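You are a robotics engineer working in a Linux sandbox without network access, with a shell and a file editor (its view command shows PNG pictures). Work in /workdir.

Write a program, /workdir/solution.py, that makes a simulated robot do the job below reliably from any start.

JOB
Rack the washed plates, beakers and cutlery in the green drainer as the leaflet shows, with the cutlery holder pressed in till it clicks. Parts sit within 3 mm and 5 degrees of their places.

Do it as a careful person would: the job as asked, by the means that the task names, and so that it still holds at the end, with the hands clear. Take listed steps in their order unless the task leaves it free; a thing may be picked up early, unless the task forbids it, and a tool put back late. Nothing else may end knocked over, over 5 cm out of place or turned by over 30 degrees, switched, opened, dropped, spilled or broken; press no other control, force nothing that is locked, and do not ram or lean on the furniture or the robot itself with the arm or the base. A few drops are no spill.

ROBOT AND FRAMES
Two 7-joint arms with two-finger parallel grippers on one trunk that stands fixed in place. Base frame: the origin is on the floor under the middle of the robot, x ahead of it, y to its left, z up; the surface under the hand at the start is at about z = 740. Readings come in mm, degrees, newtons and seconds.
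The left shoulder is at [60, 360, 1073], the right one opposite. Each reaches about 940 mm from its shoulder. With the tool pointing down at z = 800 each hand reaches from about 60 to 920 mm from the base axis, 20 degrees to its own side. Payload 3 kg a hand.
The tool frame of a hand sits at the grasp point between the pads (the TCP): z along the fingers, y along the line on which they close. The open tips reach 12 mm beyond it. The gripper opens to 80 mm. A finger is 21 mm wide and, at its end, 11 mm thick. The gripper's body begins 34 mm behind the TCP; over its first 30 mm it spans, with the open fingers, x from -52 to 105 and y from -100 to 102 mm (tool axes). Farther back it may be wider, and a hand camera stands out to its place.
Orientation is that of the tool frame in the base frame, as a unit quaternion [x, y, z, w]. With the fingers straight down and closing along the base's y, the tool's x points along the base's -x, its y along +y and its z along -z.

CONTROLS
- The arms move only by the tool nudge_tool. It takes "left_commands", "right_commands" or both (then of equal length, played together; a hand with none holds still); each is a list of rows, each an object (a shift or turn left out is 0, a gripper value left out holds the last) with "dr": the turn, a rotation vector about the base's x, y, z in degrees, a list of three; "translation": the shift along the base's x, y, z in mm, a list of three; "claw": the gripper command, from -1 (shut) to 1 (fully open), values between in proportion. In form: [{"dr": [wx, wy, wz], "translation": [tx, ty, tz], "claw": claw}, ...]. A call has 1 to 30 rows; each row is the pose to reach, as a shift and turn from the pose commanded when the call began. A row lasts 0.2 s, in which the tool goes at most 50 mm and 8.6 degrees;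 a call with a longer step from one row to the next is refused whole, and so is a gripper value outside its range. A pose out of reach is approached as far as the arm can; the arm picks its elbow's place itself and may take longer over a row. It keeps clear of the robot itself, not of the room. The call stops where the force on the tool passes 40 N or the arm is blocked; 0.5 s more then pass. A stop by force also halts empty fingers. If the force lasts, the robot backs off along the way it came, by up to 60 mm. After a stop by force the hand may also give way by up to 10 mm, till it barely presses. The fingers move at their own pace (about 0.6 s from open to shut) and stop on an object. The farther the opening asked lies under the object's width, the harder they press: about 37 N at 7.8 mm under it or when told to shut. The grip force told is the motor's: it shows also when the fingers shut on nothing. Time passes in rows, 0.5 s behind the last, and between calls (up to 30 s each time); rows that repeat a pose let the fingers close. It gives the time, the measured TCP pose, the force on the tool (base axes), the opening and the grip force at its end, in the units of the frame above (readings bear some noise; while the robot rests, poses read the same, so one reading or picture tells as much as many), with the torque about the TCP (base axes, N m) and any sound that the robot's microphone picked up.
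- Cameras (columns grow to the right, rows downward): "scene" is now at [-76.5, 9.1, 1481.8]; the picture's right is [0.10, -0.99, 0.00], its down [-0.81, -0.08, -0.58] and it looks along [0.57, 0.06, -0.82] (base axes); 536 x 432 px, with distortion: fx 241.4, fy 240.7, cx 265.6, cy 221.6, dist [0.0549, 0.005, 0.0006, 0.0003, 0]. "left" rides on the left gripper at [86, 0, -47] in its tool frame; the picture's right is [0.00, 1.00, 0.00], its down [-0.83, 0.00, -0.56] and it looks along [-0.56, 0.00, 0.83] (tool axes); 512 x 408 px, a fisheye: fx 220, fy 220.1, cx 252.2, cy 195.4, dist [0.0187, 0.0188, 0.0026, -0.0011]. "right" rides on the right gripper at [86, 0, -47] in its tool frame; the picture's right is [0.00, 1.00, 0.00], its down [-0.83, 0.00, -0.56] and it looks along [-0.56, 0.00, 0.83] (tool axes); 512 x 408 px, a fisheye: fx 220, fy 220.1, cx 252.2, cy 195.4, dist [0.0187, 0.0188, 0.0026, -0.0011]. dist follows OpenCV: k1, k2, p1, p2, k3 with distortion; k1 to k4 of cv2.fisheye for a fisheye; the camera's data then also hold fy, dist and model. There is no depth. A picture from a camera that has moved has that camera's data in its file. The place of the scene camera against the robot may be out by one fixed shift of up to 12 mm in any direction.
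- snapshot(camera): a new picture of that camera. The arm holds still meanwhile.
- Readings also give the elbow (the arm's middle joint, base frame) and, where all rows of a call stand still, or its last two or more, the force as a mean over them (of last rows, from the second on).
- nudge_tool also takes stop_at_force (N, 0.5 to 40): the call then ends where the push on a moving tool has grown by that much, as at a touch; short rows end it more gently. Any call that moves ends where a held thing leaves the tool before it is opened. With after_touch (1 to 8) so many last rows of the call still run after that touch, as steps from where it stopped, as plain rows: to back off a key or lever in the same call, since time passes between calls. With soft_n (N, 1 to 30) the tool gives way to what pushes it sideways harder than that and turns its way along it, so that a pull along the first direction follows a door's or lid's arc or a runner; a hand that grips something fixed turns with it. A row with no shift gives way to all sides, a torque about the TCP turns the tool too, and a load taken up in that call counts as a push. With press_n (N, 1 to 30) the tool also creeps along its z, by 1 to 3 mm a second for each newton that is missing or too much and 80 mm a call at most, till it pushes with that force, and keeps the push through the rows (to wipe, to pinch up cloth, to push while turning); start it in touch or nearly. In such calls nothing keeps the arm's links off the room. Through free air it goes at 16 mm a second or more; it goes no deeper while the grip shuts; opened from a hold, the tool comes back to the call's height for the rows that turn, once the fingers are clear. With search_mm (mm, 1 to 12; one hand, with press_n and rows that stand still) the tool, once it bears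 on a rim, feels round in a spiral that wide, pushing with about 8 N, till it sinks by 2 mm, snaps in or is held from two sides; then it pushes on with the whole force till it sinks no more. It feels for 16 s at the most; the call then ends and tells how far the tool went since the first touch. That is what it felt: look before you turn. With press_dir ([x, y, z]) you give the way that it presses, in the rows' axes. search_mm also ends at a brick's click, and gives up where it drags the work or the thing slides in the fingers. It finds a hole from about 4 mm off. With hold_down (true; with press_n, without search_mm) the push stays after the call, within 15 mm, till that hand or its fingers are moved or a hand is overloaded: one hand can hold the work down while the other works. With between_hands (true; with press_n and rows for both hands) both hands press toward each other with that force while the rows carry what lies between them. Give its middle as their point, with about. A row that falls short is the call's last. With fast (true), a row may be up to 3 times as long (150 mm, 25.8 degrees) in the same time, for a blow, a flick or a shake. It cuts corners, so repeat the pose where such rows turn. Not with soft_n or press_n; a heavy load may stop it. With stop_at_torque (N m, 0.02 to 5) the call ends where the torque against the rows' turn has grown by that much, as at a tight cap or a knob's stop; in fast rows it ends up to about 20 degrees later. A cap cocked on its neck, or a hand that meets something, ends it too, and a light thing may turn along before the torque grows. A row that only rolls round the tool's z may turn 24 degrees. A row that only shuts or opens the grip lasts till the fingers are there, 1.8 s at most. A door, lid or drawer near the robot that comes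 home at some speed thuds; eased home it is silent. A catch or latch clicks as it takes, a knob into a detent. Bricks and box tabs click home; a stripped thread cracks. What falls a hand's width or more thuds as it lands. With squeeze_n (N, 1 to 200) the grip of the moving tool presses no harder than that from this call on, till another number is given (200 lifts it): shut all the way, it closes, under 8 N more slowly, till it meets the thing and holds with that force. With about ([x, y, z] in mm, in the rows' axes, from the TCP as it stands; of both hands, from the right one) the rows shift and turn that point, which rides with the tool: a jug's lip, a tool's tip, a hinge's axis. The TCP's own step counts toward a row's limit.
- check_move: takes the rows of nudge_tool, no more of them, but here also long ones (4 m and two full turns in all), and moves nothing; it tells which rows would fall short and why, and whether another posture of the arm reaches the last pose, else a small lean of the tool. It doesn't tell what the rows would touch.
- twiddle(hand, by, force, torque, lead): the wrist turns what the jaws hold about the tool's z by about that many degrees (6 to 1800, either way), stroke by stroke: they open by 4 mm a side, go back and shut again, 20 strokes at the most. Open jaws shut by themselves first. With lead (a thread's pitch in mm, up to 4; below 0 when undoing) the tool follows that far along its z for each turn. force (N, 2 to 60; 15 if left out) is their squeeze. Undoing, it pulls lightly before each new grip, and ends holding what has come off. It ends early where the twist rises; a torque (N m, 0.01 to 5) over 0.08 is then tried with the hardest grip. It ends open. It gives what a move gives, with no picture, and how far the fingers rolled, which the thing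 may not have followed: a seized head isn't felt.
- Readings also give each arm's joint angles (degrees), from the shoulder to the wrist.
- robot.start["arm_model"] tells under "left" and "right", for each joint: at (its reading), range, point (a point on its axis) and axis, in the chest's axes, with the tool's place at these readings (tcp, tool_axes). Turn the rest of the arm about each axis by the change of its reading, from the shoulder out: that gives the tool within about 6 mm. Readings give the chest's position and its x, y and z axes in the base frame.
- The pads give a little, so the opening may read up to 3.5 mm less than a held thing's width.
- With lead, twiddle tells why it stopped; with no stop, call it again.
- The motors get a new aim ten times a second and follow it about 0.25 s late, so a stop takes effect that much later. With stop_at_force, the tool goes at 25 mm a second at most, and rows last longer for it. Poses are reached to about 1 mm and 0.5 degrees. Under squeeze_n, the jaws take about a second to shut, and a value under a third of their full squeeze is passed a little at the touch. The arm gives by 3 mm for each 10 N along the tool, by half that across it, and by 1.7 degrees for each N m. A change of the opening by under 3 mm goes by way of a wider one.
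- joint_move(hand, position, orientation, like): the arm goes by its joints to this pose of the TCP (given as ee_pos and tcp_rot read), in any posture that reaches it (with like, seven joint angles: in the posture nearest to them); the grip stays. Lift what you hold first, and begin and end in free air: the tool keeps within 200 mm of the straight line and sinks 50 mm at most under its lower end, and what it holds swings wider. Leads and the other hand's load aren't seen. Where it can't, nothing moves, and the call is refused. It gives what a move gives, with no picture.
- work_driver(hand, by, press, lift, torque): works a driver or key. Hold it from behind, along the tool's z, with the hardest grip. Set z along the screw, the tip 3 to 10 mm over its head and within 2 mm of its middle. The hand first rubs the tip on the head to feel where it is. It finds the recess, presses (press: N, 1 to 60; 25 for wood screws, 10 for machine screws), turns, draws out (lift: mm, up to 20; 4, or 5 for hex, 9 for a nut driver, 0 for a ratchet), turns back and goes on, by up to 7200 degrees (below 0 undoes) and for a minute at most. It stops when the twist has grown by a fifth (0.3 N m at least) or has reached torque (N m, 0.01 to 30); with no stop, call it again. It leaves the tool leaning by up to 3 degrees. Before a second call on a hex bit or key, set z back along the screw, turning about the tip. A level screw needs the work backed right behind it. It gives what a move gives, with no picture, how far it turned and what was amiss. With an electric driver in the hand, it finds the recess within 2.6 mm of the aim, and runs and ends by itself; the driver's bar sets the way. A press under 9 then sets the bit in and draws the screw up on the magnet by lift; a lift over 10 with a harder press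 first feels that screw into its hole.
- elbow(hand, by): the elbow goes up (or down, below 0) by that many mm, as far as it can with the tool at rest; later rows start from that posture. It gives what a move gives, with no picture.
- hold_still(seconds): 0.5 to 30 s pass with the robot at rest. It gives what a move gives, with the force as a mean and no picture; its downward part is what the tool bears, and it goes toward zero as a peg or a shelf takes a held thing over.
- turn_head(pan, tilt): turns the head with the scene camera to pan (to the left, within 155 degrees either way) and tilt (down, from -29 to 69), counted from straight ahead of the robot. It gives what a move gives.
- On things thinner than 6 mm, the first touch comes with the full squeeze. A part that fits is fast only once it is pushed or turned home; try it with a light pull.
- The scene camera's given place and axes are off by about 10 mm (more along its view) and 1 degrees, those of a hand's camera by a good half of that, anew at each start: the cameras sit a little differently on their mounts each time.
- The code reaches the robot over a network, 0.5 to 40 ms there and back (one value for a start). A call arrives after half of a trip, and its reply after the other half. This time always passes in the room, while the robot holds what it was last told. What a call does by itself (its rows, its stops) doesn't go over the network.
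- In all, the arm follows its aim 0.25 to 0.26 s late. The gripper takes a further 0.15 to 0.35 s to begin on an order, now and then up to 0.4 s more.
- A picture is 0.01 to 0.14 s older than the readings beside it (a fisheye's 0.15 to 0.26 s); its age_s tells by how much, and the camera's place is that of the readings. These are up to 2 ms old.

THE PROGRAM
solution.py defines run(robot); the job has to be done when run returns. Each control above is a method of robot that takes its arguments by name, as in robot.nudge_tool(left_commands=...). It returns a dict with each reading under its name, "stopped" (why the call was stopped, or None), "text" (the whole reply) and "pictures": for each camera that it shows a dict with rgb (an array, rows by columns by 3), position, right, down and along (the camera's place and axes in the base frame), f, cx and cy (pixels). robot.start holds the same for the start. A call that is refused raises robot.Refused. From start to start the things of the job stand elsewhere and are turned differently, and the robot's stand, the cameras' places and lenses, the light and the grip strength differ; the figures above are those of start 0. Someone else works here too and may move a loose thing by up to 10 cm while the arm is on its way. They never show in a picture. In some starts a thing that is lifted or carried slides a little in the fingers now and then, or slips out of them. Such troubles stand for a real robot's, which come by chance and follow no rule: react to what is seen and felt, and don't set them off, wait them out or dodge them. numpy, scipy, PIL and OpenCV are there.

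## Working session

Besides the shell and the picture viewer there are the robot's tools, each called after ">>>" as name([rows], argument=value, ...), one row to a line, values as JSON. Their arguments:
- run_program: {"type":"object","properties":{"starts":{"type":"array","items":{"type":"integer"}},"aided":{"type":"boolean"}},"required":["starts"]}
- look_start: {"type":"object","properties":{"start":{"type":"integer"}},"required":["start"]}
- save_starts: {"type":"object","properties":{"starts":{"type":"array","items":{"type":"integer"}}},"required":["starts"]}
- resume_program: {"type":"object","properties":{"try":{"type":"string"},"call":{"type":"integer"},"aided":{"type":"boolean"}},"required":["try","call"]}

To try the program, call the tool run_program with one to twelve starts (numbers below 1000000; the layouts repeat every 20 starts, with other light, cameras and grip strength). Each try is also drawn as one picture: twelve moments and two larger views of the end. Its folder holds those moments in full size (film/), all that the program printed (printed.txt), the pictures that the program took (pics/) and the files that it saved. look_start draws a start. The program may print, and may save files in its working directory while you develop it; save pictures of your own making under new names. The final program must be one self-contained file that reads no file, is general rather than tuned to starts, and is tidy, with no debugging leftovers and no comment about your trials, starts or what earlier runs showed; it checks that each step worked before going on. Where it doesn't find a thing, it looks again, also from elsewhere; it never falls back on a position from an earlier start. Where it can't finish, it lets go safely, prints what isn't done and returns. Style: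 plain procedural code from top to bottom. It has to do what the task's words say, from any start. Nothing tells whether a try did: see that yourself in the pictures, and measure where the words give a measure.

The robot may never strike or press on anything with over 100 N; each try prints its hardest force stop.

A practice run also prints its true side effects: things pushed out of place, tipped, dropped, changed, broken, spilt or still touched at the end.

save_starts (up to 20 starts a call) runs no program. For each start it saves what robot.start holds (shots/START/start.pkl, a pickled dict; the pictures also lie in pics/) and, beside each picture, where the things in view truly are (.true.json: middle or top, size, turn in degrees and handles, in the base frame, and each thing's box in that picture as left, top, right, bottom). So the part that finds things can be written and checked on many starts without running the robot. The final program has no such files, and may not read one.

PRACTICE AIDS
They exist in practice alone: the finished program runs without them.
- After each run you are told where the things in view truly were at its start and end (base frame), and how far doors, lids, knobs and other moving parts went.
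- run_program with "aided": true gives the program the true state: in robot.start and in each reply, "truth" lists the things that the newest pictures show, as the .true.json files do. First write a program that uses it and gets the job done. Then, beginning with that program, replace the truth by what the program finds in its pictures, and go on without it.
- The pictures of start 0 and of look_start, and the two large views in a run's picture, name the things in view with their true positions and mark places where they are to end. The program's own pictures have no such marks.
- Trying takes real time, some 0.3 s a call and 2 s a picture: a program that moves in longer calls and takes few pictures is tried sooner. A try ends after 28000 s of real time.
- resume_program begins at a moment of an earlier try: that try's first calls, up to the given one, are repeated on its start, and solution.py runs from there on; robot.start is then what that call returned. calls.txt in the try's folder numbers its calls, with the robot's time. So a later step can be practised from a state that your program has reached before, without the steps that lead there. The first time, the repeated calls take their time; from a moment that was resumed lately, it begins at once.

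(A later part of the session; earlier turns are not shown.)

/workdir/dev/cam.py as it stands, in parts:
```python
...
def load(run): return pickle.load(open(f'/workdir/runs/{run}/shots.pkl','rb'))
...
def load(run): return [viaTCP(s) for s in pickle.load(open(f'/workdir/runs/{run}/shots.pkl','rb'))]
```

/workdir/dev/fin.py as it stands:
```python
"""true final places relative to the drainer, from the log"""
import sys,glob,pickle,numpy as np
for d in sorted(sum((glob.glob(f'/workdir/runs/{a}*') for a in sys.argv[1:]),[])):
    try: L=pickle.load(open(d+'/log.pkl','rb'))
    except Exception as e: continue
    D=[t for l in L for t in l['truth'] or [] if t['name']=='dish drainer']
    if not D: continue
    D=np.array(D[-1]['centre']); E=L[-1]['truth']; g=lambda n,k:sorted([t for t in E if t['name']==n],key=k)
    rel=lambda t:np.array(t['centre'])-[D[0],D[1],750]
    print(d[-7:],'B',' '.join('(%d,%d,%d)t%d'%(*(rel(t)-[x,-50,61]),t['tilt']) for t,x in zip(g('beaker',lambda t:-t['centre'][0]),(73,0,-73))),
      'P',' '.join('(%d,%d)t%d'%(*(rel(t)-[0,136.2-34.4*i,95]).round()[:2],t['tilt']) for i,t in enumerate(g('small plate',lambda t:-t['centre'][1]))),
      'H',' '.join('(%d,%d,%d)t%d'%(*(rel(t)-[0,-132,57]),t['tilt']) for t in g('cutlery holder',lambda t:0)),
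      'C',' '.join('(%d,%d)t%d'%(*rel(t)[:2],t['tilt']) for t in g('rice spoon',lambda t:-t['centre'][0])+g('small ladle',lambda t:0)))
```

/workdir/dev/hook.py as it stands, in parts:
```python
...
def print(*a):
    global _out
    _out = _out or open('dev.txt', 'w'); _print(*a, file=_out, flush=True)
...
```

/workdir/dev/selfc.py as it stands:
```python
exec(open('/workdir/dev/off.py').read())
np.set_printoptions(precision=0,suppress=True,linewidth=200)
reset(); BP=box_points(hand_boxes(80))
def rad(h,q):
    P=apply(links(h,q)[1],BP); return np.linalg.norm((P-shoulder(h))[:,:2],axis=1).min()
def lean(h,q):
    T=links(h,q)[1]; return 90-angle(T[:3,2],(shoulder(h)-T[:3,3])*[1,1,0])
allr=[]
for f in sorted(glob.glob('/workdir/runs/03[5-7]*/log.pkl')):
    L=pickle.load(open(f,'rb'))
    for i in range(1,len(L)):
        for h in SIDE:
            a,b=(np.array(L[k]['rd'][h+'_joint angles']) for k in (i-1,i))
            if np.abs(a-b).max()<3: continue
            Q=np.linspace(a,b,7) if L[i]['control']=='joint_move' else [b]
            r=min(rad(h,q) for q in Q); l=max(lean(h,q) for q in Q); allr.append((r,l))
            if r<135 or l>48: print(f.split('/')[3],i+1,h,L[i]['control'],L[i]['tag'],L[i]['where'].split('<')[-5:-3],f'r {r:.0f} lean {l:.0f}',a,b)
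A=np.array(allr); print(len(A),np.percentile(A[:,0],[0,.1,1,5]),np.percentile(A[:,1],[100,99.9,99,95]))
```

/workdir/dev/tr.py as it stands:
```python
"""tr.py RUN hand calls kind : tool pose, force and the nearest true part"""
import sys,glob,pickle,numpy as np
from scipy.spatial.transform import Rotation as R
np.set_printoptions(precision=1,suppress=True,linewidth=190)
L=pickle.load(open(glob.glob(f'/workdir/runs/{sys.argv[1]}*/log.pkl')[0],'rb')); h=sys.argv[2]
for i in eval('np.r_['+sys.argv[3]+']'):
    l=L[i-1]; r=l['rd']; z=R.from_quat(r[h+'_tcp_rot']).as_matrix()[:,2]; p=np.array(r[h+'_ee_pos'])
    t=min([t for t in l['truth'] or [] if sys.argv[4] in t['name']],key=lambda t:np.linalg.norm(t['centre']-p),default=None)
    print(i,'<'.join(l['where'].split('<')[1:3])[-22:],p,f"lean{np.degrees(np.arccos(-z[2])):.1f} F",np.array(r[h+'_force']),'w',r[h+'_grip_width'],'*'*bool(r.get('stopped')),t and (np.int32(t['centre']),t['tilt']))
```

>>> run_program(starts=[259,239,199,179,219,230,190,170,210,248,255,253], aided=true)

```text
start 259: the program ran to its end; ended at 829 s after 518 calls; force stops 0; side effects: none; picture: runs/039_start259/film.png
truly, at the start (base frame, mm): small plate middle [270.0, 330.0, 763.0], turned -148.0 degrees; small plate middle [537.0, 562.0, 763.0], turned 114.0 degrees; small plate middle [523.0, 305.0, 763.0], turned -82.0 degrees; small plate middle [281.0, 539.0, 763.0], turned -95.0 degrees; beaker middle [465.0, -437.0, 781.0], turned -61.0 degrees; beaker middle [641.0, -342.0, 765.0], turned 120.0 degrees; beaker middle [583.0, 78.0, 791.0], turned -90.0 degrees; rice spoon middle [390.0, -255.0, 755.0], turned 26.0 degrees; rice spoon middle [333.0, -255.0, 755.0], turned 26.0 degrees; small ladle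 middle [270.0, -273.0, 761.0], turned 101.0 degrees; cutlery holder middle [461.0, -305.0, 788.0], turned 4.0 degrees; drainer leaflet middle [749.0, 27.0, 873.0], turned -87.0 degrees; dish drainer middle [405.0, 25.0, 794.0], turned -90.0 degrees; long draining board middle [405.0, 90.0, 754.0], turned -90.0 degrees
truly, at the end (base frame, mm): small plate middle [405.0, 93.0, 844.0], turned -6.0 degrees; small plate middle [405.0, 127.0, 844.0], turned 174.0 degrees; small plate middle [405.0, 161.0, 846.0], turned -2.0 degrees; small plate middle [405.0, 59.0, 844.0], turned -6.0 degrees; beaker middle [332.0, -25.0, 811.0], turned -39.0 degrees; beaker middle [405.0, -25.0, 811.0], turned -145.0 degrees; beaker middle [478.0, -25.0, 811.0], turned 78.0 degrees; rice spoon middle [361.0, -124.0, 850.0], turned -92.0 degrees; rice spoon middle [448.0, -125.0, 850.0], turned -87.0 degrees; small ladle middle [405.0, -134.0, 866.0], turned -89.0 degrees; cutlery holder middle [405.0, -108.0, 808.0], turned -91.0 degrees
real 1188 cpu 55 racked 11

start 239: the program ran to its end; ended at 886 s after 566 calls; force stops 0; side effects: none; picture: runs/039_start239/film.png
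truly, at the start (base frame, mm): small plate middle [270.0, 330.0, 763.0], turned -148.0 degrees; small plate middle [537.0, 562.0, 763.0], turned 114.0 degrees; small plate middle [523.0, 305.0, 763.0], turned -82.0 degrees; small plate middle [281.0, 539.0, 763.0], turned -95.0 degrees; beaker middle [465.0, -437.0, 781.0], turned -61.0 degrees; beaker middle [642.0, -342.0, 765.0], turned 120.0 degrees; beaker middle [583.0, 78.0, 791.0], turned -90.0 degrees; rice spoon middle [390.0, -255.0, 755.0], turned 27.0 degrees; rice spoon middle [333.0, -255.0, 755.0], turned 27.0 degrees; small ladle middle [270.0, -273.0, 761.0], turned 101.0 degrees; cutlery holder middle [461.0, -305.0, 788.0], turned 4.0 degrees; drainer leaflet middle [749.0, 27.0, 873.0], turned -87.0 degrees; long draining board middle [405.0, 90.0, 754.0], turned -90.0 degrees; dish drainer middle [405.0, 25.0, 794.0], turned -90.0 degrees
truly, at the end (base frame, mm): small plate middle [404.0, 93.0, 845.0], turned -3.0 degrees; small plate middle [404.0, 127.0, 845.0], turned 177.0 degrees; small plate middle [404.0, 161.0, 846.0], turned -1.0 degrees; small plate middle [405.0, 59.0, 846.0], turned -4.0 degrees; beaker middle [332.0, -25.0, 811.0], turned -35.0 degrees; beaker middle [405.0, -24.0, 811.0], turned -150.0 degrees; beaker middle [477.0, -24.0, 811.0], turned 83.0 degrees; rice spoon middle [360.0, -123.0, 850.0], turned -93.0 degrees; rice spoon middle [449.0, -122.0, 851.0], turned -88.0 degrees; small ladle middle [404.0, -133.0, 866.0], turned -90.0 degrees; cutlery holder middle [404.0, -107.0, 808.0], turned -90.0 degrees
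real 1215 cpu 54 racked 11

start 199: the program ran to its end; ended at 944 s after 610 calls; force stops 0; side effects: none; picture: runs/039_start199/film.png
truly, at the start (base frame, mm): small plate middle [270.0, 330.0, 763.0], turned -148.0 degrees; small plate middle [537.0, 562.0, 763.0], turned 114.0 degrees; small plate middle [523.0, 305.0, 763.0], turned -82.0 degrees; small plate middle [281.0, 539.0, 763.0], turned -95.0 degrees; beaker middle [465.0, -437.0, 781.0], turned -61.0 degrees; beaker middle [641.0, -342.0, 765.0], turned 120.0 degrees; beaker middle [583.0, 78.0, 791.0], turned -90.0 degrees; rice spoon middle [390.0, -255.0, 755.0], turned 26.0 degrees; rice spoon middle [333.0, -255.0, 755.0], turned 26.0 degrees; small ladle middle [270.0, -273.0, 761.0], turned 101.0 degrees; cutlery holder middle [461.0, -305.0, 788.0], turned 4.0 degrees; drainer leaflet middle [749.0, 27.0, 873.0], turned -87.0 degrees; long draining board middle [405.0, 90.0, 754.0], turned -90.0 degrees; dish drainer middle [405.0, 25.0, 794.0], turned -90.0 degrees
truly, at the end (base frame, mm): small plate middle [405.0, 93.0, 846.0], turned -130.0 degrees; small plate middle [405.0, 127.0, 844.0], turned 174.0 degrees; small plate middle [405.0, 161.0, 846.0], turned -1.0 degrees; small plate middle [405.0, 59.0, 846.0], turned -5.0 degrees; beaker middle [332.0, -24.0, 811.0], turned 0.0 degrees; beaker middle [617.0, -27.0, 765.0], turned 2.0 degrees; beaker middle [477.0, -27.0, 811.0], turned -135.0 degrees; rice spoon middle [360.0, -124.0, 850.0], turned -96.0 degrees; rice spoon middle [448.0, -124.0, 851.0], turned -91.0 degrees; small ladle middle [403.0, -134.0, 866.0], turned -95.0 degrees; cutlery holder middle [405.0, -108.0, 808.0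], turned -90.0 degrees
real 1296 cpu 79 racked 10

start 179: the program ran to its end; ended at 830 s after 538 calls; force stops 0; side effects: none; picture: runs/039_start179/film.png
truly, at the start (base frame, mm): small plate middle [270.0, 330.0, 763.0], turned -148.0 degrees; small plate middle [537.0, 562.0, 763.0], turned 114.0 degrees; small plate middle [523.0, 305.0, 763.0], turned -82.0 degrees; small plate middle [281.0, 539.0, 763.0], turned -95.0 degrees; beaker middle [465.0, -437.0, 781.0], turned -61.0 degrees; beaker middle [641.0, -342.0, 765.0], turned 120.0 degrees; beaker middle [583.0, 78.0, 791.0], turned -90.0 degrees; rice spoon middle [390.0, -255.0, 755.0], turned 26.0 degrees; rice spoon middle [333.0, -255.0, 755.0], turned 26.0 degrees; small ladle middle [270.0, -273.0, 761.0], turned 101.0 degrees; cutlery holder middle [461.0, -305.0, 788.0], turned 4.0 degrees; drainer leaflet middle [749.0, 27.0, 873.0], turned -87.0 degrees; dish drainer middle [405.0, 25.0, 794.0], turned -90.0 degrees; long draining board middle [405.0, 90.0, 754.0], turned -90.0 degrees
truly, at the end (base frame, mm): small plate middle [405.0, 93.0, 845.0], turned -2.0 degrees; small plate middle [405.0, 127.0, 846.0], turned 175.0 degrees; small plate middle [405.0, 161.0, 846.0], turned -2.0 degrees; small plate middle [405.0, 59.0, 846.0], turned -4.0 degrees; beaker middle [333.0, -26.0, 811.0], turned -31.0 degrees; beaker middle [405.0, -24.0, 811.0], turned -141.0 degrees; beaker middle [477.0, -26.0, 811.0], turned 76.0 degrees; rice spoon middle [360.0, -124.0, 851.0], turned -92.0 degrees; rice spoon middle [449.0, -125.0, 851.0], turned -87.0 degrees; small ladle middle [404.0, -135.0, 866.0], turned -93.0 degrees; cutlery holder middle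 [406.0, -108.0, 808.0], turned -90.0 degrees
real 1150 cpu 53 racked 11

start 219: the program ran to its end; ended at 841 s after 544 calls; force stops 0; side effects: none; picture: runs/039_start219/film.png
truly, at the start (base frame, mm): small plate middle [270.0, 330.0, 763.0], turned -148.0 degrees; small plate middle [537.0, 562.0, 763.0], turned 114.0 degrees; small plate middle [523.0, 305.0, 763.0], turned -82.0 degrees; small plate middle [281.0, 539.0, 763.0], turned -95.0 degrees; beaker middle [465.0, -437.0, 781.0], turned -61.0 degrees; beaker middle [642.0, -342.0, 765.0], turned 120.0 degrees; beaker middle [583.0, 78.0, 791.0], turned -90.0 degrees; rice spoon middle [390.0, -255.0, 755.0], turned 27.0 degrees; rice spoon middle [333.0, -255.0, 755.0], turned 27.0 degrees; small ladle middle [270.0, -273.0, 761.0], turned 101.0 degrees; cutlery holder middle [461.0, -305.0, 788.0], turned 4.0 degrees; dish drainer middle [405.0, 25.0, 794.0], turned -90.0 degrees; drainer leaflet middle [749.0, 27.0, 873.0], turned -87.0 degrees; long draining board middle [405.0, 90.0, 754.0], turned -90.0 degrees
truly, at the end (base frame, mm): small plate middle [405.0, 93.0, 846.0], turned -81.0 degrees; small plate middle [405.0, 127.0, 844.0], turned 177.0 degrees; small plate middle [405.0, 161.0, 846.0], turned -2.0 degrees; small plate middle [405.0, 59.0, 846.0], turned -4.0 degrees; beaker middle [332.0, -23.0, 811.0], turned -36.0 degrees; beaker middle [405.0, -24.0, 811.0], turned -153.0 degrees; beaker middle [477.0, -24.0, 811.0], turned 79.0 degrees; rice spoon middle [361.0, -124.0, 850.0], turned -91.0 degrees; rice spoon middle [450.0, -123.0, 851.0], turned -88.0 degrees; small ladle middle [406.0, -134.0, 866.0], turned -88.0 degrees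; cutlery holder middle [405.0, -107.0, 808.0], turned -90.0 degrees
real 1160 cpu 50 racked 11

start 230: the program ran to its end; ended at 737 s after 488 calls; force stops 0; side effects: none; picture: runs/039_start230/film.png
truly, at the start (base frame, mm): small plate middle [272.0, 347.0, 763.0], turned 16.0 degrees; small plate middle [567.0, 541.0, 763.0], turned 166.0 degrees; small plate middle [495.0, 345.0, 763.0], turned -90.0 degrees; small plate middle [338.0, 545.0, 763.0], turned -166.0 degrees; beaker middle [399.0, -373.0, 786.0], turned -53.0 degrees; beaker middle [561.0, -369.0, 787.0], turned 169.0 degrees; beaker middle [629.0, -155.0, 781.0], turned -64.0 degrees; rice spoon middle [390.0, -205.0, 755.0], turned 27.0 degrees; rice spoon middle [333.0, -205.0, 755.0], turned 27.0 degrees; small ladle middle [270.0, -223.0, 761.0], turned 101.0 degrees; cutlery holder middle [517.0, -174.0, 788.0], turned -16.0 degrees; drainer leaflet middle [705.0, 133.0, 873.0], turned -88.0 degrees; long draining board middle [405.0, 140.0, 754.0], turned -90.0 degrees; dish drainer middle [405.0, 75.0, 794.0], turned -90.0 degrees
truly, at the end (base frame, mm): small plate middle [405.0, 143.0, 844.0], turned 6.0 degrees; small plate middle [405.0, 177.0, 845.0], turned -179.0 degrees; small plate middle [405.0, 211.0, 845.0], turned -174.0 degrees; small plate middle [405.0, 109.0, 846.0], turned -178.0 degrees; beaker middle [331.0, 25.0, 811.0], turned -83.0 degrees; beaker middle [405.0, 24.0, 811.0], turned 171.0 degrees; beaker middle [477.0, 26.0, 811.0], turned 0.0 degrees; rice spoon middle [358.0, -72.0, 851.0], turned -92.0 degrees; rice spoon middle [449.0, -74.0, 850.0], turned -87.0 degrees; small ladle middle [404.0, -83.0, 866.0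], turned -92.0 degrees; cutlery holder middle [405.0, -57.0, 808.0], turned -90.0 degrees
real 1083 cpu 45 racked 11

start 190: the program ran to its end; ended at 748 s after 497 calls; force stops 0; side effects: none; picture: runs/039_start190/film.png
truly, at the start (base frame, mm): small plate middle [272.0, 347.0, 763.0], turned 16.0 degrees; small plate middle [567.0, 541.0, 763.0], turned 166.0 degrees; small plate middle [495.0, 345.0, 763.0], turned -90.0 degrees; small plate middle [338.0, 545.0, 763.0], turned -166.0 degrees; beaker middle [399.0, -373.0, 786.0], turned -53.0 degrees; beaker middle [561.0, -369.0, 787.0], turned 169.0 degrees; beaker middle [629.0, -155.0, 781.0], turned -64.0 degrees; rice spoon middle [390.0, -205.0, 755.0], turned 27.0 degrees; rice spoon middle [333.0, -205.0, 755.0], turned 27.0 degrees; small ladle middle [270.0, -223.0, 761.0], turned 101.0 degrees; cutlery holder middle [517.0, -174.0, 788.0], turned -16.0 degrees; drainer leaflet middle [705.0, 133.0, 873.0], turned -88.0 degrees; dish drainer middle [405.0, 75.0, 794.0], turned -90.0 degrees; long draining board middle [405.0, 140.0, 754.0], turned -90.0 degrees
truly, at the end (base frame, mm): small plate middle [405.0, 143.0, 845.0], turned 165.0 degrees; small plate middle [405.0, 177.0, 845.0], turned -179.0 degrees; small plate middle [405.0, 211.0, 846.0], turned -173.0 degrees; small plate middle [405.0, 109.0, 844.0], turned -3.0 degrees; beaker middle [332.0, 25.0, 811.0], turned -84.0 degrees; beaker middle [405.0, 26.0, 811.0], turned 172.0 degrees; beaker middle [477.0, 25.0, 811.0], turned 0.0 degrees; rice spoon middle [361.0, -74.0, 851.0], turned -93.0 degrees; rice spoon middle [448.0, -73.0, 850.0], turned -87.0 degrees; small ladle middle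 [405.0, -83.0, 866.0], turned -89.0 degrees; cutlery holder middle [405.0, -57.0, 808.0], turned -90.0 degrees
real 1082 cpu 44 racked 11

start 170: the program ran to its end; ended at 822 s after 550 calls; force stops 0; side effects: none; picture: runs/039_start170/film.png
truly, at the start (base frame, mm): small plate middle [272.0, 347.0, 763.0], turned 16.0 degrees; small plate middle [567.0, 541.0, 763.0], turned 166.0 degrees; small plate middle [495.0, 345.0, 763.0], turned -90.0 degrees; small plate middle [338.0, 545.0, 763.0], turned -166.0 degrees; beaker middle [399.0, -373.0, 786.0], turned -53.0 degrees; beaker middle [561.0, -369.0, 787.0], turned 169.0 degrees; beaker middle [629.0, -155.0, 781.0], turned -64.0 degrees; rice spoon middle [390.0, -205.0, 755.0], turned 27.0 degrees; rice spoon middle [333.0, -205.0, 755.0], turned 27.0 degrees; small ladle middle [270.0, -223.0, 761.0], turned 101.0 degrees; cutlery holder middle [517.0, -174.0, 788.0], turned -16.0 degrees; dish drainer middle [405.0, 75.0, 794.0], turned -90.0 degrees; drainer leaflet middle [705.0, 133.0, 873.0], turned -88.0 degrees; long draining board middle [405.0, 140.0, 754.0], turned -90.0 degrees
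truly, at the end (base frame, mm): small plate middle [405.0, 143.0, 846.0], turned 13.0 degrees; small plate middle [405.0, 177.0, 846.0], turned -180.0 degrees; small plate middle [405.0, 211.0, 845.0], turned -5.0 degrees; small plate middle [405.0, 109.0, 844.0], turned -6.0 degrees; beaker middle [332.0, 26.0, 811.0], turned 90.0 degrees; beaker middle [405.0, 25.0, 811.0], turned 169.0 degrees; beaker middle [477.0, 26.0, 811.0], turned -1.0 degrees; rice spoon middle [360.0, -74.0, 851.0], turned -91.0 degrees; rice spoon middle [448.0, -75.0, 851.0], turned -90.0 degrees; small ladle middle [404.0, -85.0, 866.0], turned -93.0 degrees; cutlery holder middle [405.0, -58.0, 808.0], turned -90.0 degrees
real 1177 cpu 53 racked 11

start 210: the program ran to its end; ended at 727 s after 473 calls; force stops 1, the hardest at 40 N; side effects: none; picture: runs/039_start210/film.png
truly, at the start (base frame, mm): small plate middle [272.0, 347.0, 763.0], turned 16.0 degrees; small plate middle [567.0, 541.0, 763.0], turned 166.0 degrees; small plate middle [495.0, 345.0, 763.0], turned -90.0 degrees; small plate middle [338.0, 545.0, 763.0], turned -166.0 degrees; beaker middle [399.0, -373.0, 786.0], turned -53.0 degrees; beaker middle [561.0, -369.0, 787.0], turned 169.0 degrees; beaker middle [629.0, -155.0, 781.0], turned -64.0 degrees; rice spoon middle [390.0, -205.0, 755.0], turned 27.0 degrees; rice spoon middle [333.0, -205.0, 755.0], turned 27.0 degrees; small ladle middle [270.0, -223.0, 761.0], turned 101.0 degrees; cutlery holder middle [517.0, -174.0, 788.0], turned -16.0 degrees; drainer leaflet middle [705.0, 133.0, 873.0], turned -88.0 degrees; long draining board middle [405.0, 140.0, 754.0], turned -90.0 degrees; dish drainer middle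 [405.0, 75.0, 794.0], turned -90.0 degrees
truly, at the end (base frame, mm): small plate middle [405.0, 143.0, 844.0], turned 161.0 degrees; small plate middle [405.0, 177.0, 844.0], turned -179.0 degrees; small plate middle [405.0, 211.0, 846.0], turned -4.0 degrees; small plate middle [405.0, 109.0, 844.0], turned -3.0 degrees; beaker middle [333.0, 25.0, 811.0], turned 83.0 degrees; beaker middle [404.0, 26.0, 811.0], turned 168.0 degrees; beaker middle [477.0, 25.0, 811.0], turned -4.0 degrees; rice spoon middle [362.0, -74.0, 851.0], turned -92.0 degrees; rice spoon middle [450.0, -75.0, 850.0], turned -84.0 degrees; small ladle middle [405.0, -84.0, 866.0], turned -91.0 degrees; cutlery holder middle [406.0, -58.0, 808.0], turned -90.0 degrees
real 1064 cpu 42 racked 11

start 248: the program ran to its end; ended at 755 s after 512 calls; force stops 0; side effects: none; picture: runs/039_start248/film.png
truly, at the start (base frame, mm): small plate middle [315.0, 395.0, 763.0], turned -90.0 degrees; small plate middle [511.0, 660.0, 763.0], turned 104.0 degrees; small plate middle [536.0, 429.0, 763.0], turned 94.0 degrees; small plate middle [315.0, 575.0, 763.0], turned -90.0 degrees; beaker middle [512.0, -117.0, 791.0], turned 82.0 degrees; beaker middle [618.0, -115.0, 781.0], turned 4.0 degrees; beaker middle [444.0, -276.0, 791.0], turned 89.0 degrees; rice spoon middle [390.0, -155.0, 755.0], turned 26.0 degrees; rice spoon middle [333.0, -155.0, 755.0], turned 26.0 degrees; small ladle middle [270.0, -173.0, 761.0], turned 100.0 degrees; cutlery holder middle [587.0, -344.0, 778.0], turned 86.0 degrees; drainer leaflet middle [748.0, 198.0, 873.0], turned -85.0 degrees; dish drainer middle [405.0, 125.0, 794.0], turned -90.0 degrees; long draining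 board middle [405.0, 190.0, 754.0], turned -90.0 degrees
truly, at the end (base frame, mm): small plate middle [405.0, 193.0, 845.0], turned -1.0 degrees; small plate middle [405.0, 227.0, 845.0], turned 175.0 degrees; small plate middle [405.0, 261.0, 846.0], turned 170.0 degrees; small plate middle [405.0, 159.0, 846.0], turned 4.0 degrees; beaker middle [333.0, 75.0, 811.0], turned 67.0 degrees; beaker middle [405.0, 75.0, 811.0], turned 34.0 degrees; beaker middle [477.0, 76.0, 811.0], turned 170.0 degrees; rice spoon middle [360.0, -24.0, 850.0], turned -98.0 degrees; rice spoon middle [453.0, -25.0, 850.0], turned -73.0 degrees; small ladle middle [406.0, -35.0, 866.0], turned -89.0 degrees; cutlery holder middle [406.0, -8.0, 808.0], turned -90.0 degrees
real 1101 cpu 45 racked 11

start 255: the program ran to its end; ended at 731 s after 478 calls; force stops 0; side effects: none; picture: runs/039_start255/film.png
truly, at the start (base frame, mm): small plate middle [333.0, 307.0, 763.0], turned 157.0 degrees; small plate middle [615.0, 506.0, 763.0], turned -146.0 degrees; small plate middle [545.0, 295.0, 763.0], turned -90.0 degrees; small plate middle [352.0, 544.0, 763.0], turned 11.0 degrees; beaker middle [673.0, -288.0, 781.0], turned -46.0 degrees; beaker middle [454.0, -422.0, 786.0], turned 100.0 degrees; beaker middle [540.0, -448.0, 781.0], turned -155.0 degrees; rice spoon middle [440.0, -255.0, 755.0], turned 26.0 degrees; rice spoon middle [383.0, -255.0, 755.0], turned 26.0 degrees; small ladle middle [320.0, -273.0, 761.0], turned 100.0 degrees; cutlery holder middle [657.0, -416.0, 778.0], turned 1.0 degrees; drainer leaflet middle [763.0, 107.0, 873.0], turned -93.0 degrees; dish drainer middle [455.0, 25.0, 794.0], turned -90.0 degrees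; long draining board middle [455.0, 90.0, 754.0], turned -90.0 degrees
truly, at the end (base frame, mm): small plate middle [455.0, 93.0, 846.0], turned -168.0 degrees; small plate middle [455.0, 127.0, 846.0], turned -173.0 degrees; small plate middle [455.0, 161.0, 844.0], turned 6.0 degrees; small plate middle [455.0, 59.0, 845.0], turned 3.0 degrees; beaker middle [382.0, -24.0, 811.0], turned -40.0 degrees; beaker middle [455.0, -24.0, 811.0], turned 105.0 degrees; beaker middle [527.0, -24.0, 811.0], turned -57.0 degrees; rice spoon middle [411.0, -123.0, 851.0], turned -92.0 degrees; rice spoon middle [498.0, -124.0, 851.0], turned -90.0 degrees; small ladle middle [454.0, -134.0, 866.0], turned -93.0 degrees; cutlery holder middle [455.0, -108.0, 808.0], turned -90.0 degrees
real 1054 cpu 39 racked 11

start 253: the program ran to its end; ended at 802 s after 544 calls; force stops 0; side effects: none; picture: runs/039_start253/film.png
truly, at the start (base frame, mm): small plate middle [415.0, 345.0, 763.0], turned -90.0 degrees; small plate middle [641.0, 571.0, 763.0], turned -109.0 degrees; small plate middle [595.0, 345.0, 763.0], turned -90.0 degrees; small plate middle [401.0, 607.0, 763.0], turned 150.0 degrees; beaker middle [675.0, -220.0, 791.0], turned -142.0 degrees; beaker middle [572.0, -240.0, 791.0], turned 1.0 degrees; beaker middle [675.0, -68.0, 791.0], turned -113.0 degrees; rice spoon middle [490.0, -205.0, 755.0], turned 27.0 degrees; rice spoon middle [433.0, -205.0, 755.0], turned 27.0 degrees; small ladle middle [370.0, -223.0, 761.0], turned 101.0 degrees; cutlery holder middle [454.0, -417.0, 757.0], turned 69.0 degrees; dish drainer middle [505.0, 75.0, 794.0], turned -90.0 degrees; long draining board middle [505.0, 140.0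, 754.0], turned -90.0 degrees; drainer leaflet middle [843.0, 152.0, 873.0], turned -85.0 degrees
truly, at the end (base frame, mm): small plate middle [505.0, 143.0, 844.0], turned -6.0 degrees; small plate middle [505.0, 177.0, 846.0], turned -83.0 degrees; small plate middle [505.0, 211.0, 845.0], turned -5.0 degrees; small plate middle [505.0, 109.0, 846.0], turned 179.0 degrees; beaker middle [432.0, 24.0, 811.0], turned -146.0 degrees; beaker middle [504.0, 26.0, 811.0], turned 34.0 degrees; beaker middle [577.0, 25.0, 811.0], turned -56.0 degrees; rice spoon middle [462.0, -73.0, 850.0], turned -93.0 degrees; rice spoon middle [551.0, -73.0, 850.0], turned -83.0 degrees; small ladle middle [506.0, -83.0, 866.0], turned -90.0 degrees; cutlery holder middle [506.0, -57.0, 808.0], turned -90.0 degrees
real 1130 cpu 42 racked 11
```

```bash
cd /workdir; awk '/^== purple/{p=1} p' runs/039_start199/dev.txt | cut -c1-190 | head -70; python dev/selfc.py 2>/dev/null | tail -1; sed -i "s|03\[5-7\]\*|039*|" dev/selfc.py; python dev/selfc.py | cut -c1-200
```

```text
== purple beaker call 210 t 310
   grasp right at [ 641.6 -342.5  765.8] tilt 94/12 q [ 3. 56.  1. 76. -6. 82. -6.] cost 47 comfort 58 3.5s
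   hand: shift [-0.   0.8  1.4] turn 1.6 w 48.8 err [-0.4  0.1 -1. ] tilt 1.7/1
== purple beaker call 238 t 364
   grasp right at [ 522.1 -252.6  792.3] tilt 0/-159 q [ 14.  15.  -1. 142.   1.  22. -42.] cost 0 comfort 149 0.5s
   >> 256 joint_move heard: thud
   >> 256 joint_move stopped (right hand): the held thing left the tool
purple beaker: it slipped out of the fingers
== purple beaker call 257 t 388
purple beaker: there is no way to take it
== yellow beaker call 270 t 410
   grasp left at [582.9  78.  792.3] tilt 0/-173 q [ 27.  29.   1. 118.  -1.  33. -21.] cost 0 comfort 148 0.6s
   hand: shift [ 0.3 -1.3  0.3] turn 1.2 w 47.3 err [-0.1  0.6  0.8] tilt 0.9/1
== orange beaker call 308 t 468
   grasp right at [ 464.5 -436.6  782.4] tilt 0/101 q [-11.  10.  -0. 154.  -0.  16. -39.] cost 0 comfort 111 0.5s
   hand: shift [-0.   0.4 -0.1] turn 0.6 w 47.3 err [-0.7 -0.2  0.8] tilt 0.4/1
== purple beaker call 340 t 512
purple beaker: there is no way to take it
== purple beaker call 345 t 524
purple beaker: there is no way to take it
== purple beaker call 350 t 534
purple beaker: there is no way to take it
   -- not shown in place: yellow beaker 48
   -- not shown in place: pink plate 49
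   -- not shown in place: blue plate 49
   -- not shown in place: blue plate 49
   -- not shown in place: first lime plate 50
   -- not shown in place: first lime plate 50
== cutlery holder call 370 t 563
   grasp right at [ 461.1 -304.5  788.6] tilt 0/-154 q [ 10.   9.  -2. 155.   1.  16. -87.] cost 0 comfort 104 0.1s
   hand: shift [-0.8  0.4  0.3] turn 1.2 w 31.1 err [ 0.5 -0.1  1.2] tilt 0.9/1
   >> 396 nudge_tool heard: snap
   -- not shown in place: yellow beaker 54
   -- not shown in place: pink plate 55
   -- not shown in place: second lime plate 55
   -- not shown in place: second lime plate 55
   -- not shown in place: blue plate 56
   -- not shown in place: blue plate 56
   -- not shown in place: first lime plate 56
   -- not shown in place: first lime plate 56
== far spoon call 414 t 625
   grasp right at [ 332.9 -270.7  761.3] tilt 90/-90 q [  21.   12.   -6.  163.   95.   28. -168.] cost 0 comfort 60 0.2s
   bowl 0.61 [-0.4 -2.1] tilt 10.5/13
far spoon: it has slid in the fingers
== far spoon call 450 t 687
   grasp right at [ 333.6 -268.3  761.2] tilt 90/-91 q [  15.   12.    0.  163.   96.   27. -168.] cost 0 comfort 61 0.2s
   bowl 0.73 [-0.7 -0.5] tilt 10.3/10
   bowl 0.70 [-0.6 -0.6] tilt 10.3/10
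== near spoon call 488 t 746
   grasp right at [ 390.2 -270.7  761.3] tilt 90/-90 q [  -8.   16.   19.  156.   82.   22. -159.] cost 0 comfort 67 0.1s
   bowl 0.51 [-0.2 -1.4] tilt 10.5/12
   bowl 0.60 [-0.3 -1.2] tilt 10.6/12
== ladle call 527 t 808
   grasp right at [ 270.  -302.3  772.3] tilt 90/-91 q [ 37.   9.  -8. 168. -55.  32.  -6.] cost 53 comfort 28 1.1s
== ladle call 555 t 858
   grasp right at [ 419.1 -313.3  767.8] tilt 83/-46 q [  -0.   18.    5.  150.   31.   30. -159.] cost 0 comfort 130 0.1s
   bowl 0.51 [-0.2  0.5] tilt 10.0/10
   bowl 0.47 [-0.1  0.6] tilt 10.0/10
   -- not shown in place: orange beaker 77
   -- not shown in place: pink plate 78
   -- not shown in place: pink plate 78
   -- not shown in place: second lime plate 79
   -- not shown in place: second lime plate 79
   -- not shown in place: blue plate 79
   -- not shown in place: blue plate 79
   -- not shown in place: first lime plate 79
   -- not shown in place: first lime plate 79
Not done: purple beaker
7128 [ 74.  88. 158. 207.] [82. 61. 35. 29.]
039_start199 540 right nudge_tool ladle ['rack', 'rack'] r 132 lean 11 [ 32.   2.   2. 169. -45.  37. -12.] [ 30.   8.  -1. 168. -54.  33.  -6.]
039_start259 458 right nudge_tool ladle ['rack', 'rack'] r 130 lean 11 [ 32.   2.   2. 170. -46.  36. -12.] [ 30.   8.  -1. 168. -56.  33.  -6.]
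2766 [130. 138. 159. 186.] [46. 46. 42. 32.]
```

```bash
cd /workdir; for f in runs/039*/dev.txt; do echo "## $f"; grep -vE "^==|grasp (left|right)|hand: shift|bowl |^drainer|heard: snap|Everything" $f | cut -c1-170; done | head -120
```

```text
## runs/039_start170/dev.txt
   -- not shown in place: second lime plate 40
   -- not shown in place: blue plate 41
   -- not shown in place: second lime plate 45
   -- not shown in place: blue plate 46
far spoon: it has slid in the fingers
   xx refused 370 right [-71.  31.  80. 134. -36.  43. -49.] [-97.  40.  93. 168. -46.  22. -48.] True
   xx refused 371 right [-84.  35.  87. 151. -41.  33. -49.] [-97.  40.  93. 168. -46.  22. -48.] True
   xx refused 372 right [-90.  37.  90. 159. -43.  28. -48.] [-97.  40.  93. 168. -46.  22. -48.] True
   >> 376 nudge_tool row 4 (right hand): the arm was blocked (arm near the robot's body)
right hand: stopped in row 4 (right hand): the arm was blocked (arm near the robot's body); the commanded pose is now the measured one
   xx refused 377 right [-106.   38.  108.  170.  -31.   24.  -57.] [-97.  40.  93. 168. -46.  22. -48.] True
   xx refused 378 right [-101.   40.  100.  168.  -39.   24.  -52.] [-97.  40.  93. 168. -46.  22. -48.] True
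   xx refused 378 right [-101.   40.  100.  168.  -39.   24.  -52.] [-99.  40.  97. 168. -43.  23. -50.] True
   xx refused 379 right [-100.   38.   98.  169.  -40.   22.  -52.] [-97.  40.  93. 168. -46.  22. -48.] True
   >> 383 nudge_tool row 11 (right hand): the arm was blocked (arm near the robot's body)
right hand: stopped in row 11 (right hand): the arm was blocked (arm near the robot's body); the commanded pose is now the measured one
   >> 384 nudge_tool row 1 (right hand): the arm was blocked (arm near the robot's body)
right hand: stopped in row 1 (right hand): the arm was blocked (arm near the robot's body); the commanded pose is now the measured one
   -- not shown in place: yellow beaker 68
   -- not shown in place: pink plate 69
   -- not shown in place: second lime plate 69
   -- not shown in place: second lime plate 69
   -- not shown in place: blue plate 70
   -- not shown in place: blue plate 70
   -- not shown in place: first lime plate 70
   -- not shown in place: first lime plate 70
## runs/039_start179/dev.txt
second lime plate: the left arm has no posture for that
   -- not shown in place: second lime plate 44
   -- not shown in place: blue plate 45
   -- not shown in place: first lime plate 45
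   -- not shown in place: second lime plate 49
   -- not shown in place: blue plate 50
   -- not shown in place: first lime plate 50
   -- not shown in place: pink plate 68
   -- not shown in place: second lime plate 69
   -- not shown in place: blue plate 69
   -- not shown in place: first lime plate 69
## runs/039_start190/dev.txt
   -- not shown in place: blue plate 40
   -- not shown in place: blue plate 45
   xx refused 347 right [-100.   39.  102.  153.  -35.   51.  -41.] [-101.   44.   91.  167.  -51.   27.  -50.] False
   xx refused 348 right [-101.   41.   97.  160.  -42.   39.  -46.] [-101.   44.   91.  167.  -51.   27.  -50.] False
   xx refused 349 right [-101.   43.   94.  164.  -47.   33.  -48.] [-101.   44.   91.  167.  -51.   27.  -50.] False
   -- not shown in place: pink plate 64
   -- not shown in place: second lime plate 65
   -- not shown in place: blue plate 65
   -- not shown in place: first lime plate 65
## runs/039_start199/dev.txt
   ?? check 114 left hand would fall short: row 1, 2, 3, 4, 5, 6, 7, 8 (row 1: the arm would meet the robot's body; short by 23.0 mm and 0.0 degrees; another posture 
second lime plate: the left arm cannot go on from there
   >> 256 joint_move heard: thud
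   >> 256 joint_move stopped (right hand): the held thing left the tool
purple beaker: it slipped out of the fingers
purple beaker: there is no way to take it
purple beaker: there is no way to take it
purple beaker: there is no way to take it
purple beaker: there is no way to take it
   -- not shown in place: yellow beaker 48
   -- not shown in place: pink plate 49
   -- not shown in place: blue plate 49
   -- not shown in place: blue plate 49
   -- not shown in place: first lime plate 50
   -- not shown in place: first lime plate 50
   -- not shown in place: yellow beaker 54
   -- not shown in place: pink plate 55
   -- not shown in place: second lime plate 55
   -- not shown in place: second lime plate 55
   -- not shown in place: blue plate 56
   -- not shown in place: blue plate 56
   -- not shown in place: first lime plate 56
   -- not shown in place: first lime plate 56
far spoon: it has slid in the fingers
   -- not shown in place: orange beaker 77
   -- not shown in place: pink plate 78
   -- not shown in place: pink plate 78
   -- not shown in place: second lime plate 79
   -- not shown in place: second lime plate 79
   -- not shown in place: blue plate 79
   -- not shown in place: blue plate 79
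   -- not shown in place: first lime plate 79
   -- not shown in place: first lime plate 79
Not done: purple beaker
## runs/039_start210/dev.txt
   >> 115 nudge_tool row 6 (left hand): the force on the tool passed its limit at 40 N 
   -- not shown in place: second lime plate 40
   -- not shown in place: blue plate 41
   -- not shown in place: second lime plate 45
   -- not shown in place: blue plate 46
   -- not shown in place: second lime plate 64
   -- not shown in place: blue plate 65
   -- not shown in place: first lime plate 65
## runs/039_start219/dev.txt
   -- not shown in place: yellow beaker 38
   -- not shown in place: yellow beaker 39
   -- not shown in place: second lime plate 45
   -- not shown in place: blue plate 46
   -- not shown in place: first lime plate 46
   -- not shown in place: second lime plate 50
   -- not shown in place: blue plate 51
   -- not shown in place: first lime plate 51
   -- not shown in place: first lime plate 51
   -- not shown in place: orange beaker 70
   -- not shown in place: yellow beaker 71
   -- not shown in place: pink plate 71
   -- not shown in place: second lime plate 71
   -- not shown in place: second lime plate 71
   -- not shown in place: blue plate 72
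   -- not shown in place: blue plate 72
   -- not shown in place: first lime plate 72
   -- not shown in place: first lime plate 72
## runs/039_start230/dev.txt
   -- not shown in place: second lime plate 40
   -- not shown in place: blue plate 41
   -- not shown in place: first lime plate 41
   -- not shown in place: second lime plate 45
   -- not shown in place: blue plate 46
   -- not shown in place: first lime plate 46
   -- not shown in place: yellow beaker 64
```

```bash
cd /workdir; python dev/tr.py 039_start199 right 248:262 beaker; python dev/sv.py 039_start199 list | sed -n 25,48p; cat dev/sv.py
```

```text
248 snap<approach [ 521.6 -252.8  885.2] lean0.3 F [ 0.9 -0.3 -0.1] w 70.2  (array([ 523, -252,  791], dtype=int32), 0)
249 follow<reach_in [ 521.9 -252.8  854.5] lean0.2 F [ 0.1 -0.4 -0.1] w 70.2  (array([ 523, -252,  791], dtype=int32), 0)
250 follow<settle [ 521.8 -251.7  854.4] lean0.3 F [-0.3  0.1  0.1] w 70.2  (array([ 523, -252,  791], dtype=int32), 0)
251 follow<reach_in [ 521.9 -252.7  827.5] lean0.3 F [-0.2  1.1  0.3] w 70.2  (array([ 523, -252,  791], dtype=int32), 0)
252 follow<reach_in [ 521.9 -251.5  824. ] lean0.3 F [-0.5 -0.5  0. ] w 70.2  (array([ 523, -252,  791], dtype=int32), 0)
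253 set_opening<take [ 522.1 -250.7  824.5] lean0.3 F [-0.1  0.3  0.9] w 47.1  (array([ 522, -251,  791], dtype=int32), 1)
254 follow<take [ 521.2 -253.2  894.3] lean0.3 F [ 0.3 -0.7 -1.1] w 47.1  (array([ 521, -254,  861], dtype=int32), 1)
255 change_posture<travel [ 521.7 -253.6  940. ] lean0.3 F [-0.3  0.  -0.3] w 47.1  (array([ 522, -254,  907], dtype=int32), 1)
256 change_posture<travel [ 403.5  -23.7 1025.2] lean0.5 F [-0.3  0.3 -0.7] w 0.4 * (array([583,  78, 791], dtype=int32), 0)
257 set_opening<check_stop [ 403.6  -23.8 1025.2] lean0.5 F [0.8 0.6 0.2] w 0.4  (array([583,  78, 791], dtype=int32), 0)
258 change_posture<travel [ 522.8 -255.6  930.3] lean19.3 F [ 0.5 -0.3 -0.4] w 0.4  (array([ 465, -437,  781], dtype=int32), 0)
259 follow<change_posture [ 523.6 -255.   930.2] lean19.0 F [0.6 0.2 0. ] w 0.4  (array([ 465, -437,  781], dtype=int32), 0)
260 set_opening<look [ 523.5 -254.6  930.2] lean19.0 F [ 0.1 -0.1  0.3] w 80.3  (array([ 465, -437,  781], dtype=int32), 0)
261 snap<look [ 523.5 -254.6  930.2] lean19.0 F [ 0.1 -0.1  0.3] w 80.3  (array([ 465, -437,  781], dtype=int32), 0)
24 left 271 pink plate measure_in_hand<measure_in_hand
25 left 290 pink plate look<sits_right
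26 left 292 review look<sits_right
27 right 300 review look<find
28 left 310 review look<find
29 right 320 purple beaker look<find
30 right 333 purple beaker approach<take
31 right 354 purple beaker measure_in_hand<measure_in_hand
32 right 370 purple beaker look<find
33 right 374 purple beaker approach<take
34 right 393 purple beaker look<find
35 scene 397 purple beaker places_to_look<find
36 right 402 purple beaker look<find
37 left 422 yellow beaker look<find
38 left 428 yellow beaker approach<take
39 left 445 yellow beaker measure_in_hand<measure_in_hand
40 right 468 yellow beaker look<sits_right
41 right 473 orange beaker look<find
42 right 478 orange beaker approach<take
43 right 496 orange beaker measure_in_hand<measure_in_hand
44 right 512 orange beaker look<sits_right
45 right 515 purple beaker look<find
46 right 526 purple beaker look<find
47 right 536 purple beaker look<find
exec(open('/workdir/dev/off.py').read())
V=views(sys.argv[1])
if sys.argv[2]=='list':
    for i,v in enumerate(V): print(i,v['camera'],round(v['clock']),v['tag'])
else:
    idx=eval('np.r_['+sys.argv[2]+']')
    save(tile([label(V[i]['rgb'],f"{i} {V[i]['tag']}",float(sys.argv[3])) for i in idx],int(sys.argv[4])))
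```

```bash
cd /workdir; python dev/sv.py 039_start199 35,36,45,46 1.2 2; ls runs/039_start199/state_*
```

```text
runs/039_start199/state_105.pkl
runs/039_start199/state_116.pkl
runs/039_start199/state_158.pkl
runs/039_start199/state_210.pkl
runs/039_start199/state_238.pkl
runs/039_start199/state_257.pkl
runs/039_start199/state_270.pkl
runs/039_start199/state_308.pkl
runs/039_start199/state_340.pkl
runs/039_start199/state_345.pkl
runs/039_start199/state_350.pkl
runs/039_start199/state_37.pkl
runs/039_start199/state_370.pkl
runs/039_start199/state_414.pkl
runs/039_start199/state_450.pkl
runs/039_start199/state_488.pkl
runs/039_start199/state_527.pkl
runs/039_start199/state_555.pkl
runs/039_start199/state_71.pkl
```

View /workdir/dev/v/s.png

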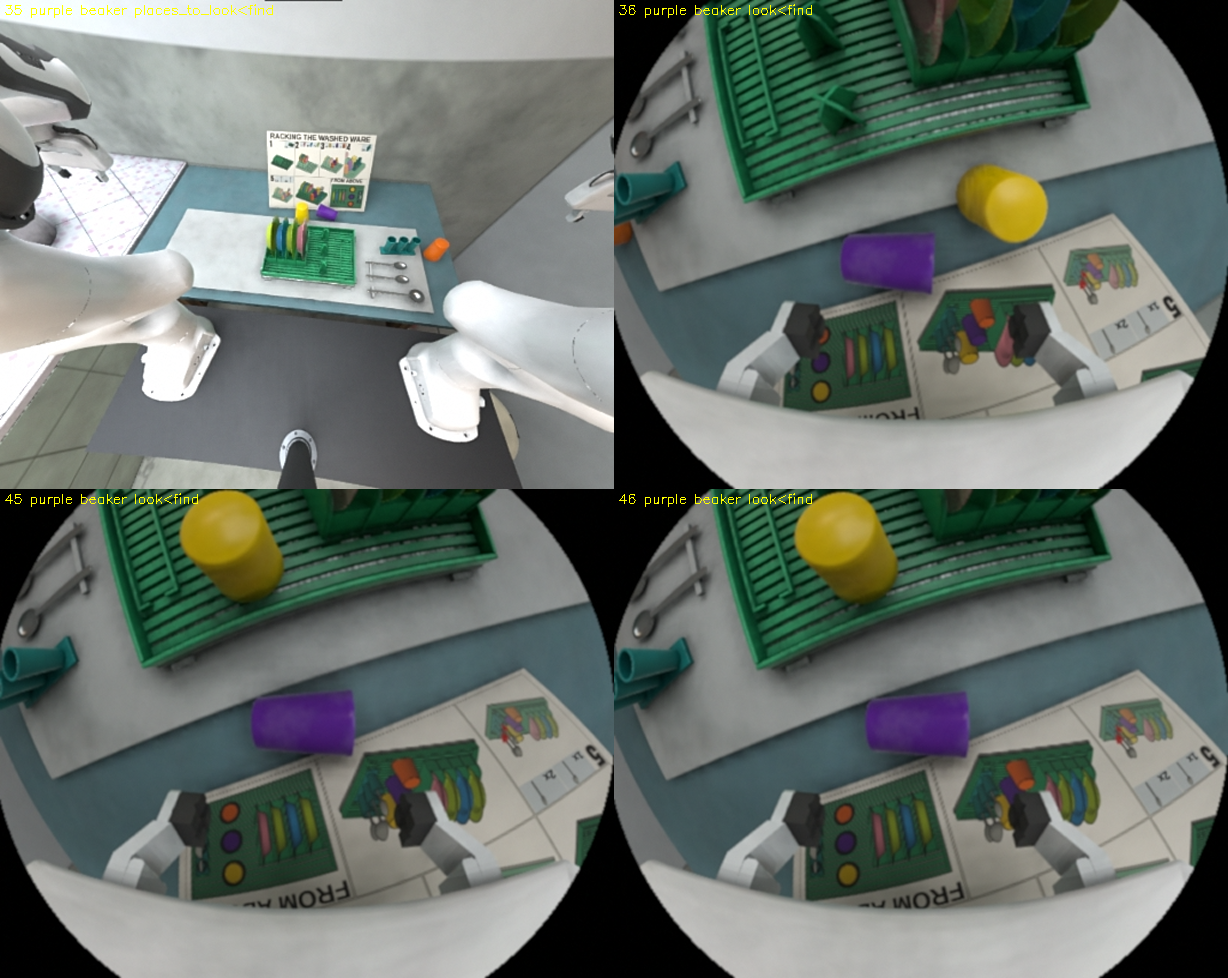

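```bash
cd /workdir; python - <<'E'
import json,pickle
d=json.load(open('shots/0/pics/000_scene.true.json'))
print(d.keys())
for t in d['things']: print({k:v for k,v in t.items()})
print({k:v for k,v in d.items() if k!='things'})
E
python dev/fin.py 039 | head -30
```

```text
dict_keys(['time_s', 'things'])
{'name': 'small plate', 'centre': [315.0, 295.0, 763.0], 'size': [150.0, 150.0, 26.0], 'yaw': -90.0, 'tilt': 0, 'foot_top_z': [750.0, 776.0], 'box': [175, 222, 220, 261]}
{'name': 'small plate', 'centre': [561.0, 502.0, 763.0], 'size': [150.0, 150.0, 26.0], 'yaw': 109.0, 'tilt': 0, 'foot_top_z': [750.0, 776.0], 'box': [144, 170, 183, 198]}
{'name': 'small plate', 'centre': [495.0, 295.0, 763.0], 'size': [150.0, 150.0, 26.0], 'yaw': -90.0, 'tilt': 0, 'foot_top_z': [750.0, 776.0], 'box': [191, 186, 230, 216]}
{'name': 'small plate', 'centre': [322.0, 549.0, 763.0], 'size': [150.0, 150.0, 26.0], 'yaw': -2.0, 'tilt': 0, 'foot_top_z': [750.0, 776.0], 'box': [103, 215, 149, 251]}
{'name': 'beaker', 'centre': [358.0, -415.0, 787.0], 'size': [58.0, 57.0, 82.0], 'yaw': 136.0, 'tilt': 15, 'foot_top_z': [737.0, 837.0], 'box': [399, 235, 433, 262]}
{'name': 'beaker', 'centre': [615.0, -359.0, 781.0], 'size': [58.0, 57.0, 82.0], 'yaw': 126.0, 'tilt': 0, 'foot_top_z': [740.0, 822.0], 'box': [372, 177, 394, 200]}
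{'name': 'beaker', 'centre': [581.0, -156.0, 791.0], 'size': [58.0, 57.0, 82.0], 'yaw': 21.0, 'tilt': 0, 'foot_top_z': [750.0, 832.0], 'box': [321, 178, 339, 203]}
{'name': 'rice spoon', 'centre': [390.0, -255.0, 755.0], 'size': [10.0, 33.0, 150.0], 'yaw': 27.0, 'tilt': 90, 'foot_top_z': [750.0, 760.0], 'box': [337, 236, 382, 245]}
{'name': 'rice spoon', 'centre': [333.0, -255.0, 755.0], 'size': [10.0, 33.0, 150.0], 'yaw': 27.0, 'tilt': 90, 'foot_top_z': [750.0, 760.0], 'box': [338, 251, 386, 260]}
{'name': 'small ladle', 'centre': [270.0, -273.0, 761.0], 'size': [21.0, 48.0, 185.0], 'yaw': 101.0, 'tilt': 90, 'foot_top_z': [750.0, 771.0], 'box': [341, 265, 403, 281]}
{'name': 'cutlery holder', 'centre': [465.0, -240.0, 788.0], 'size': [34.0, 128.0, 75.0], 'yaw': -179.0, 'tilt': 0, 'foot_top_z': [750.0, 825.0], 'box': [334, 205, 377, 227]}
{'name': 'drainer leaflet', 'centre': [761.0, 165.0, 873.0], 'size': [420.0, 193.0, 265.0], 'yaw': -86.0, 'tilt': 0, 'foot_top_z': [740.0, 1005.0], 'box': [195, 96, 309, 179]}
{'name': 'dish drainer', 'centre': [405.0, 25.0, 794.0], 'size': [330.0, 240.0, 88.0], 'yaw': -90.0, 'tilt': 0, 'foot_top_z': [750.0, 838.0], 'box': [227, 195, 328, 264]}
{'name': 'long draining board', 'centre': [405.0, 90.0, 754.0], 'size': [970.0, 360.0, 29.0], 'yaw': -90.0, 'tilt': 0, 'foot_top_z': [740.0, 769.0], 'box': [125, 184, 413, 292]}
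{'time_s': 0.0}
tart170 B (-1,1,0)t0 (0,0,0)t0 (0,1,0)t0 P (0,0)t86 (0,0)t86 (0,1)t86 (0,1)t86 H (0,-1,1)t2 C (43,-150)t12 (-45,-149)t11 (-1,-160)t15
tart179 B (-1,-1,0)t0 (0,1,0)t0 (1,-1,0)t0 P (0,0)t86 (0,0)t86 (0,1)t86 (0,1)t86 H (1,-1,1)t1 C (44,-150)t12 (-45,-149)t11 (-1,-160)t15
tart190 B (-1,0,0)t0 (0,1,0)t0 (0,0,0)t0 P (0,0)t86 (0,0)t86 (0,1)t86 (0,1)t86 H (0,0,1)t1 C (43,-148)t14 (-44,-149)t12 (0,-158)t14
tart199 B (139,-2,-46)t94 (72,-2,0)t0 (0,1,0)t0 P (0,0)t86 (0,0)t86 (0,1)t86 (0,1)t86 H (0,-1,1)t1 C (43,-149)t10 (-45,-149)t14 (-2,-159)t14
tart210 B (-1,0,0)t0 (-1,1,0)t0 (1,0,0)t0 P (0,0)t86 (0,0)t86 (0,1)t86 (0,1)t86 H (1,-1,1)t1 C (45,-150)t15 (-43,-149)t11 (0,-159)t15
tart219 B (-1,1,0)t0 (0,1,0)t0 (0,2,0)t0 P (0,0)t86 (0,0)t86 (0,1)t86 (0,1)t86 H (0,0,1)t1 C (45,-148)t11 (-44,-149)t15 (1,-159)t15
tart230 B (-1,1,0)t0 (0,-1,0)t0 (-1,0,0)t0 P (0,0)t86 (0,0)t86 (0,1)t86 (0,1)t86 H (0,0,1)t0 C (44,-149)t14 (-47,-147)t11 (-1,-158)t14
tart239 B (-1,1,0)t0 (0,1,0)t0 (0,0,0)t0 P (-1,0)t86 (-1,0)t86 (-1,1)t86 (0,1)t86 H (-1,0,1)t0 C (44,-147)t11 (-45,-148)t14 (-1,-158)t14
tart248 B (-1,1,0)t0 (0,0,0)t0 (1,0,0)t0 P (0,0)t86 (0,0)t86 (0,1)t86 (0,1)t86 H (1,-1,1)t1 C (48,-150)t16 (-45,-149)t15 (1,-160)t15
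tart253 B (-1,0,0)t0 (-1,1,0)t0 (0,-1,0)t0 P (0,0)t86 (0,0)t86 (0,1)t86 (0,1)t86 H (1,0,1)t0 C (46,-148)t14 (-43,-148)t14 (1,-158)t14
tart255 B (-1,1,0)t0 (0,1,0)t0 (0,1,0)t0 P (0,0)t86 (0,0)t86 (0,1)t86 (0,1)t86 H (0,-1,1)t1 C (43,-149)t12 (-44,-148)t11 (-1,-159)t15
tart259 B (0,0,0)t0 (0,0,0)t0 (0,0,0)t0 P (0,0)t86 (0,0)t86 (0,1)t86 (0,1)t86 H (0,-1,1)t1 C (43,-150)t15 (-44,-149)t15 (0,-159)t15
```

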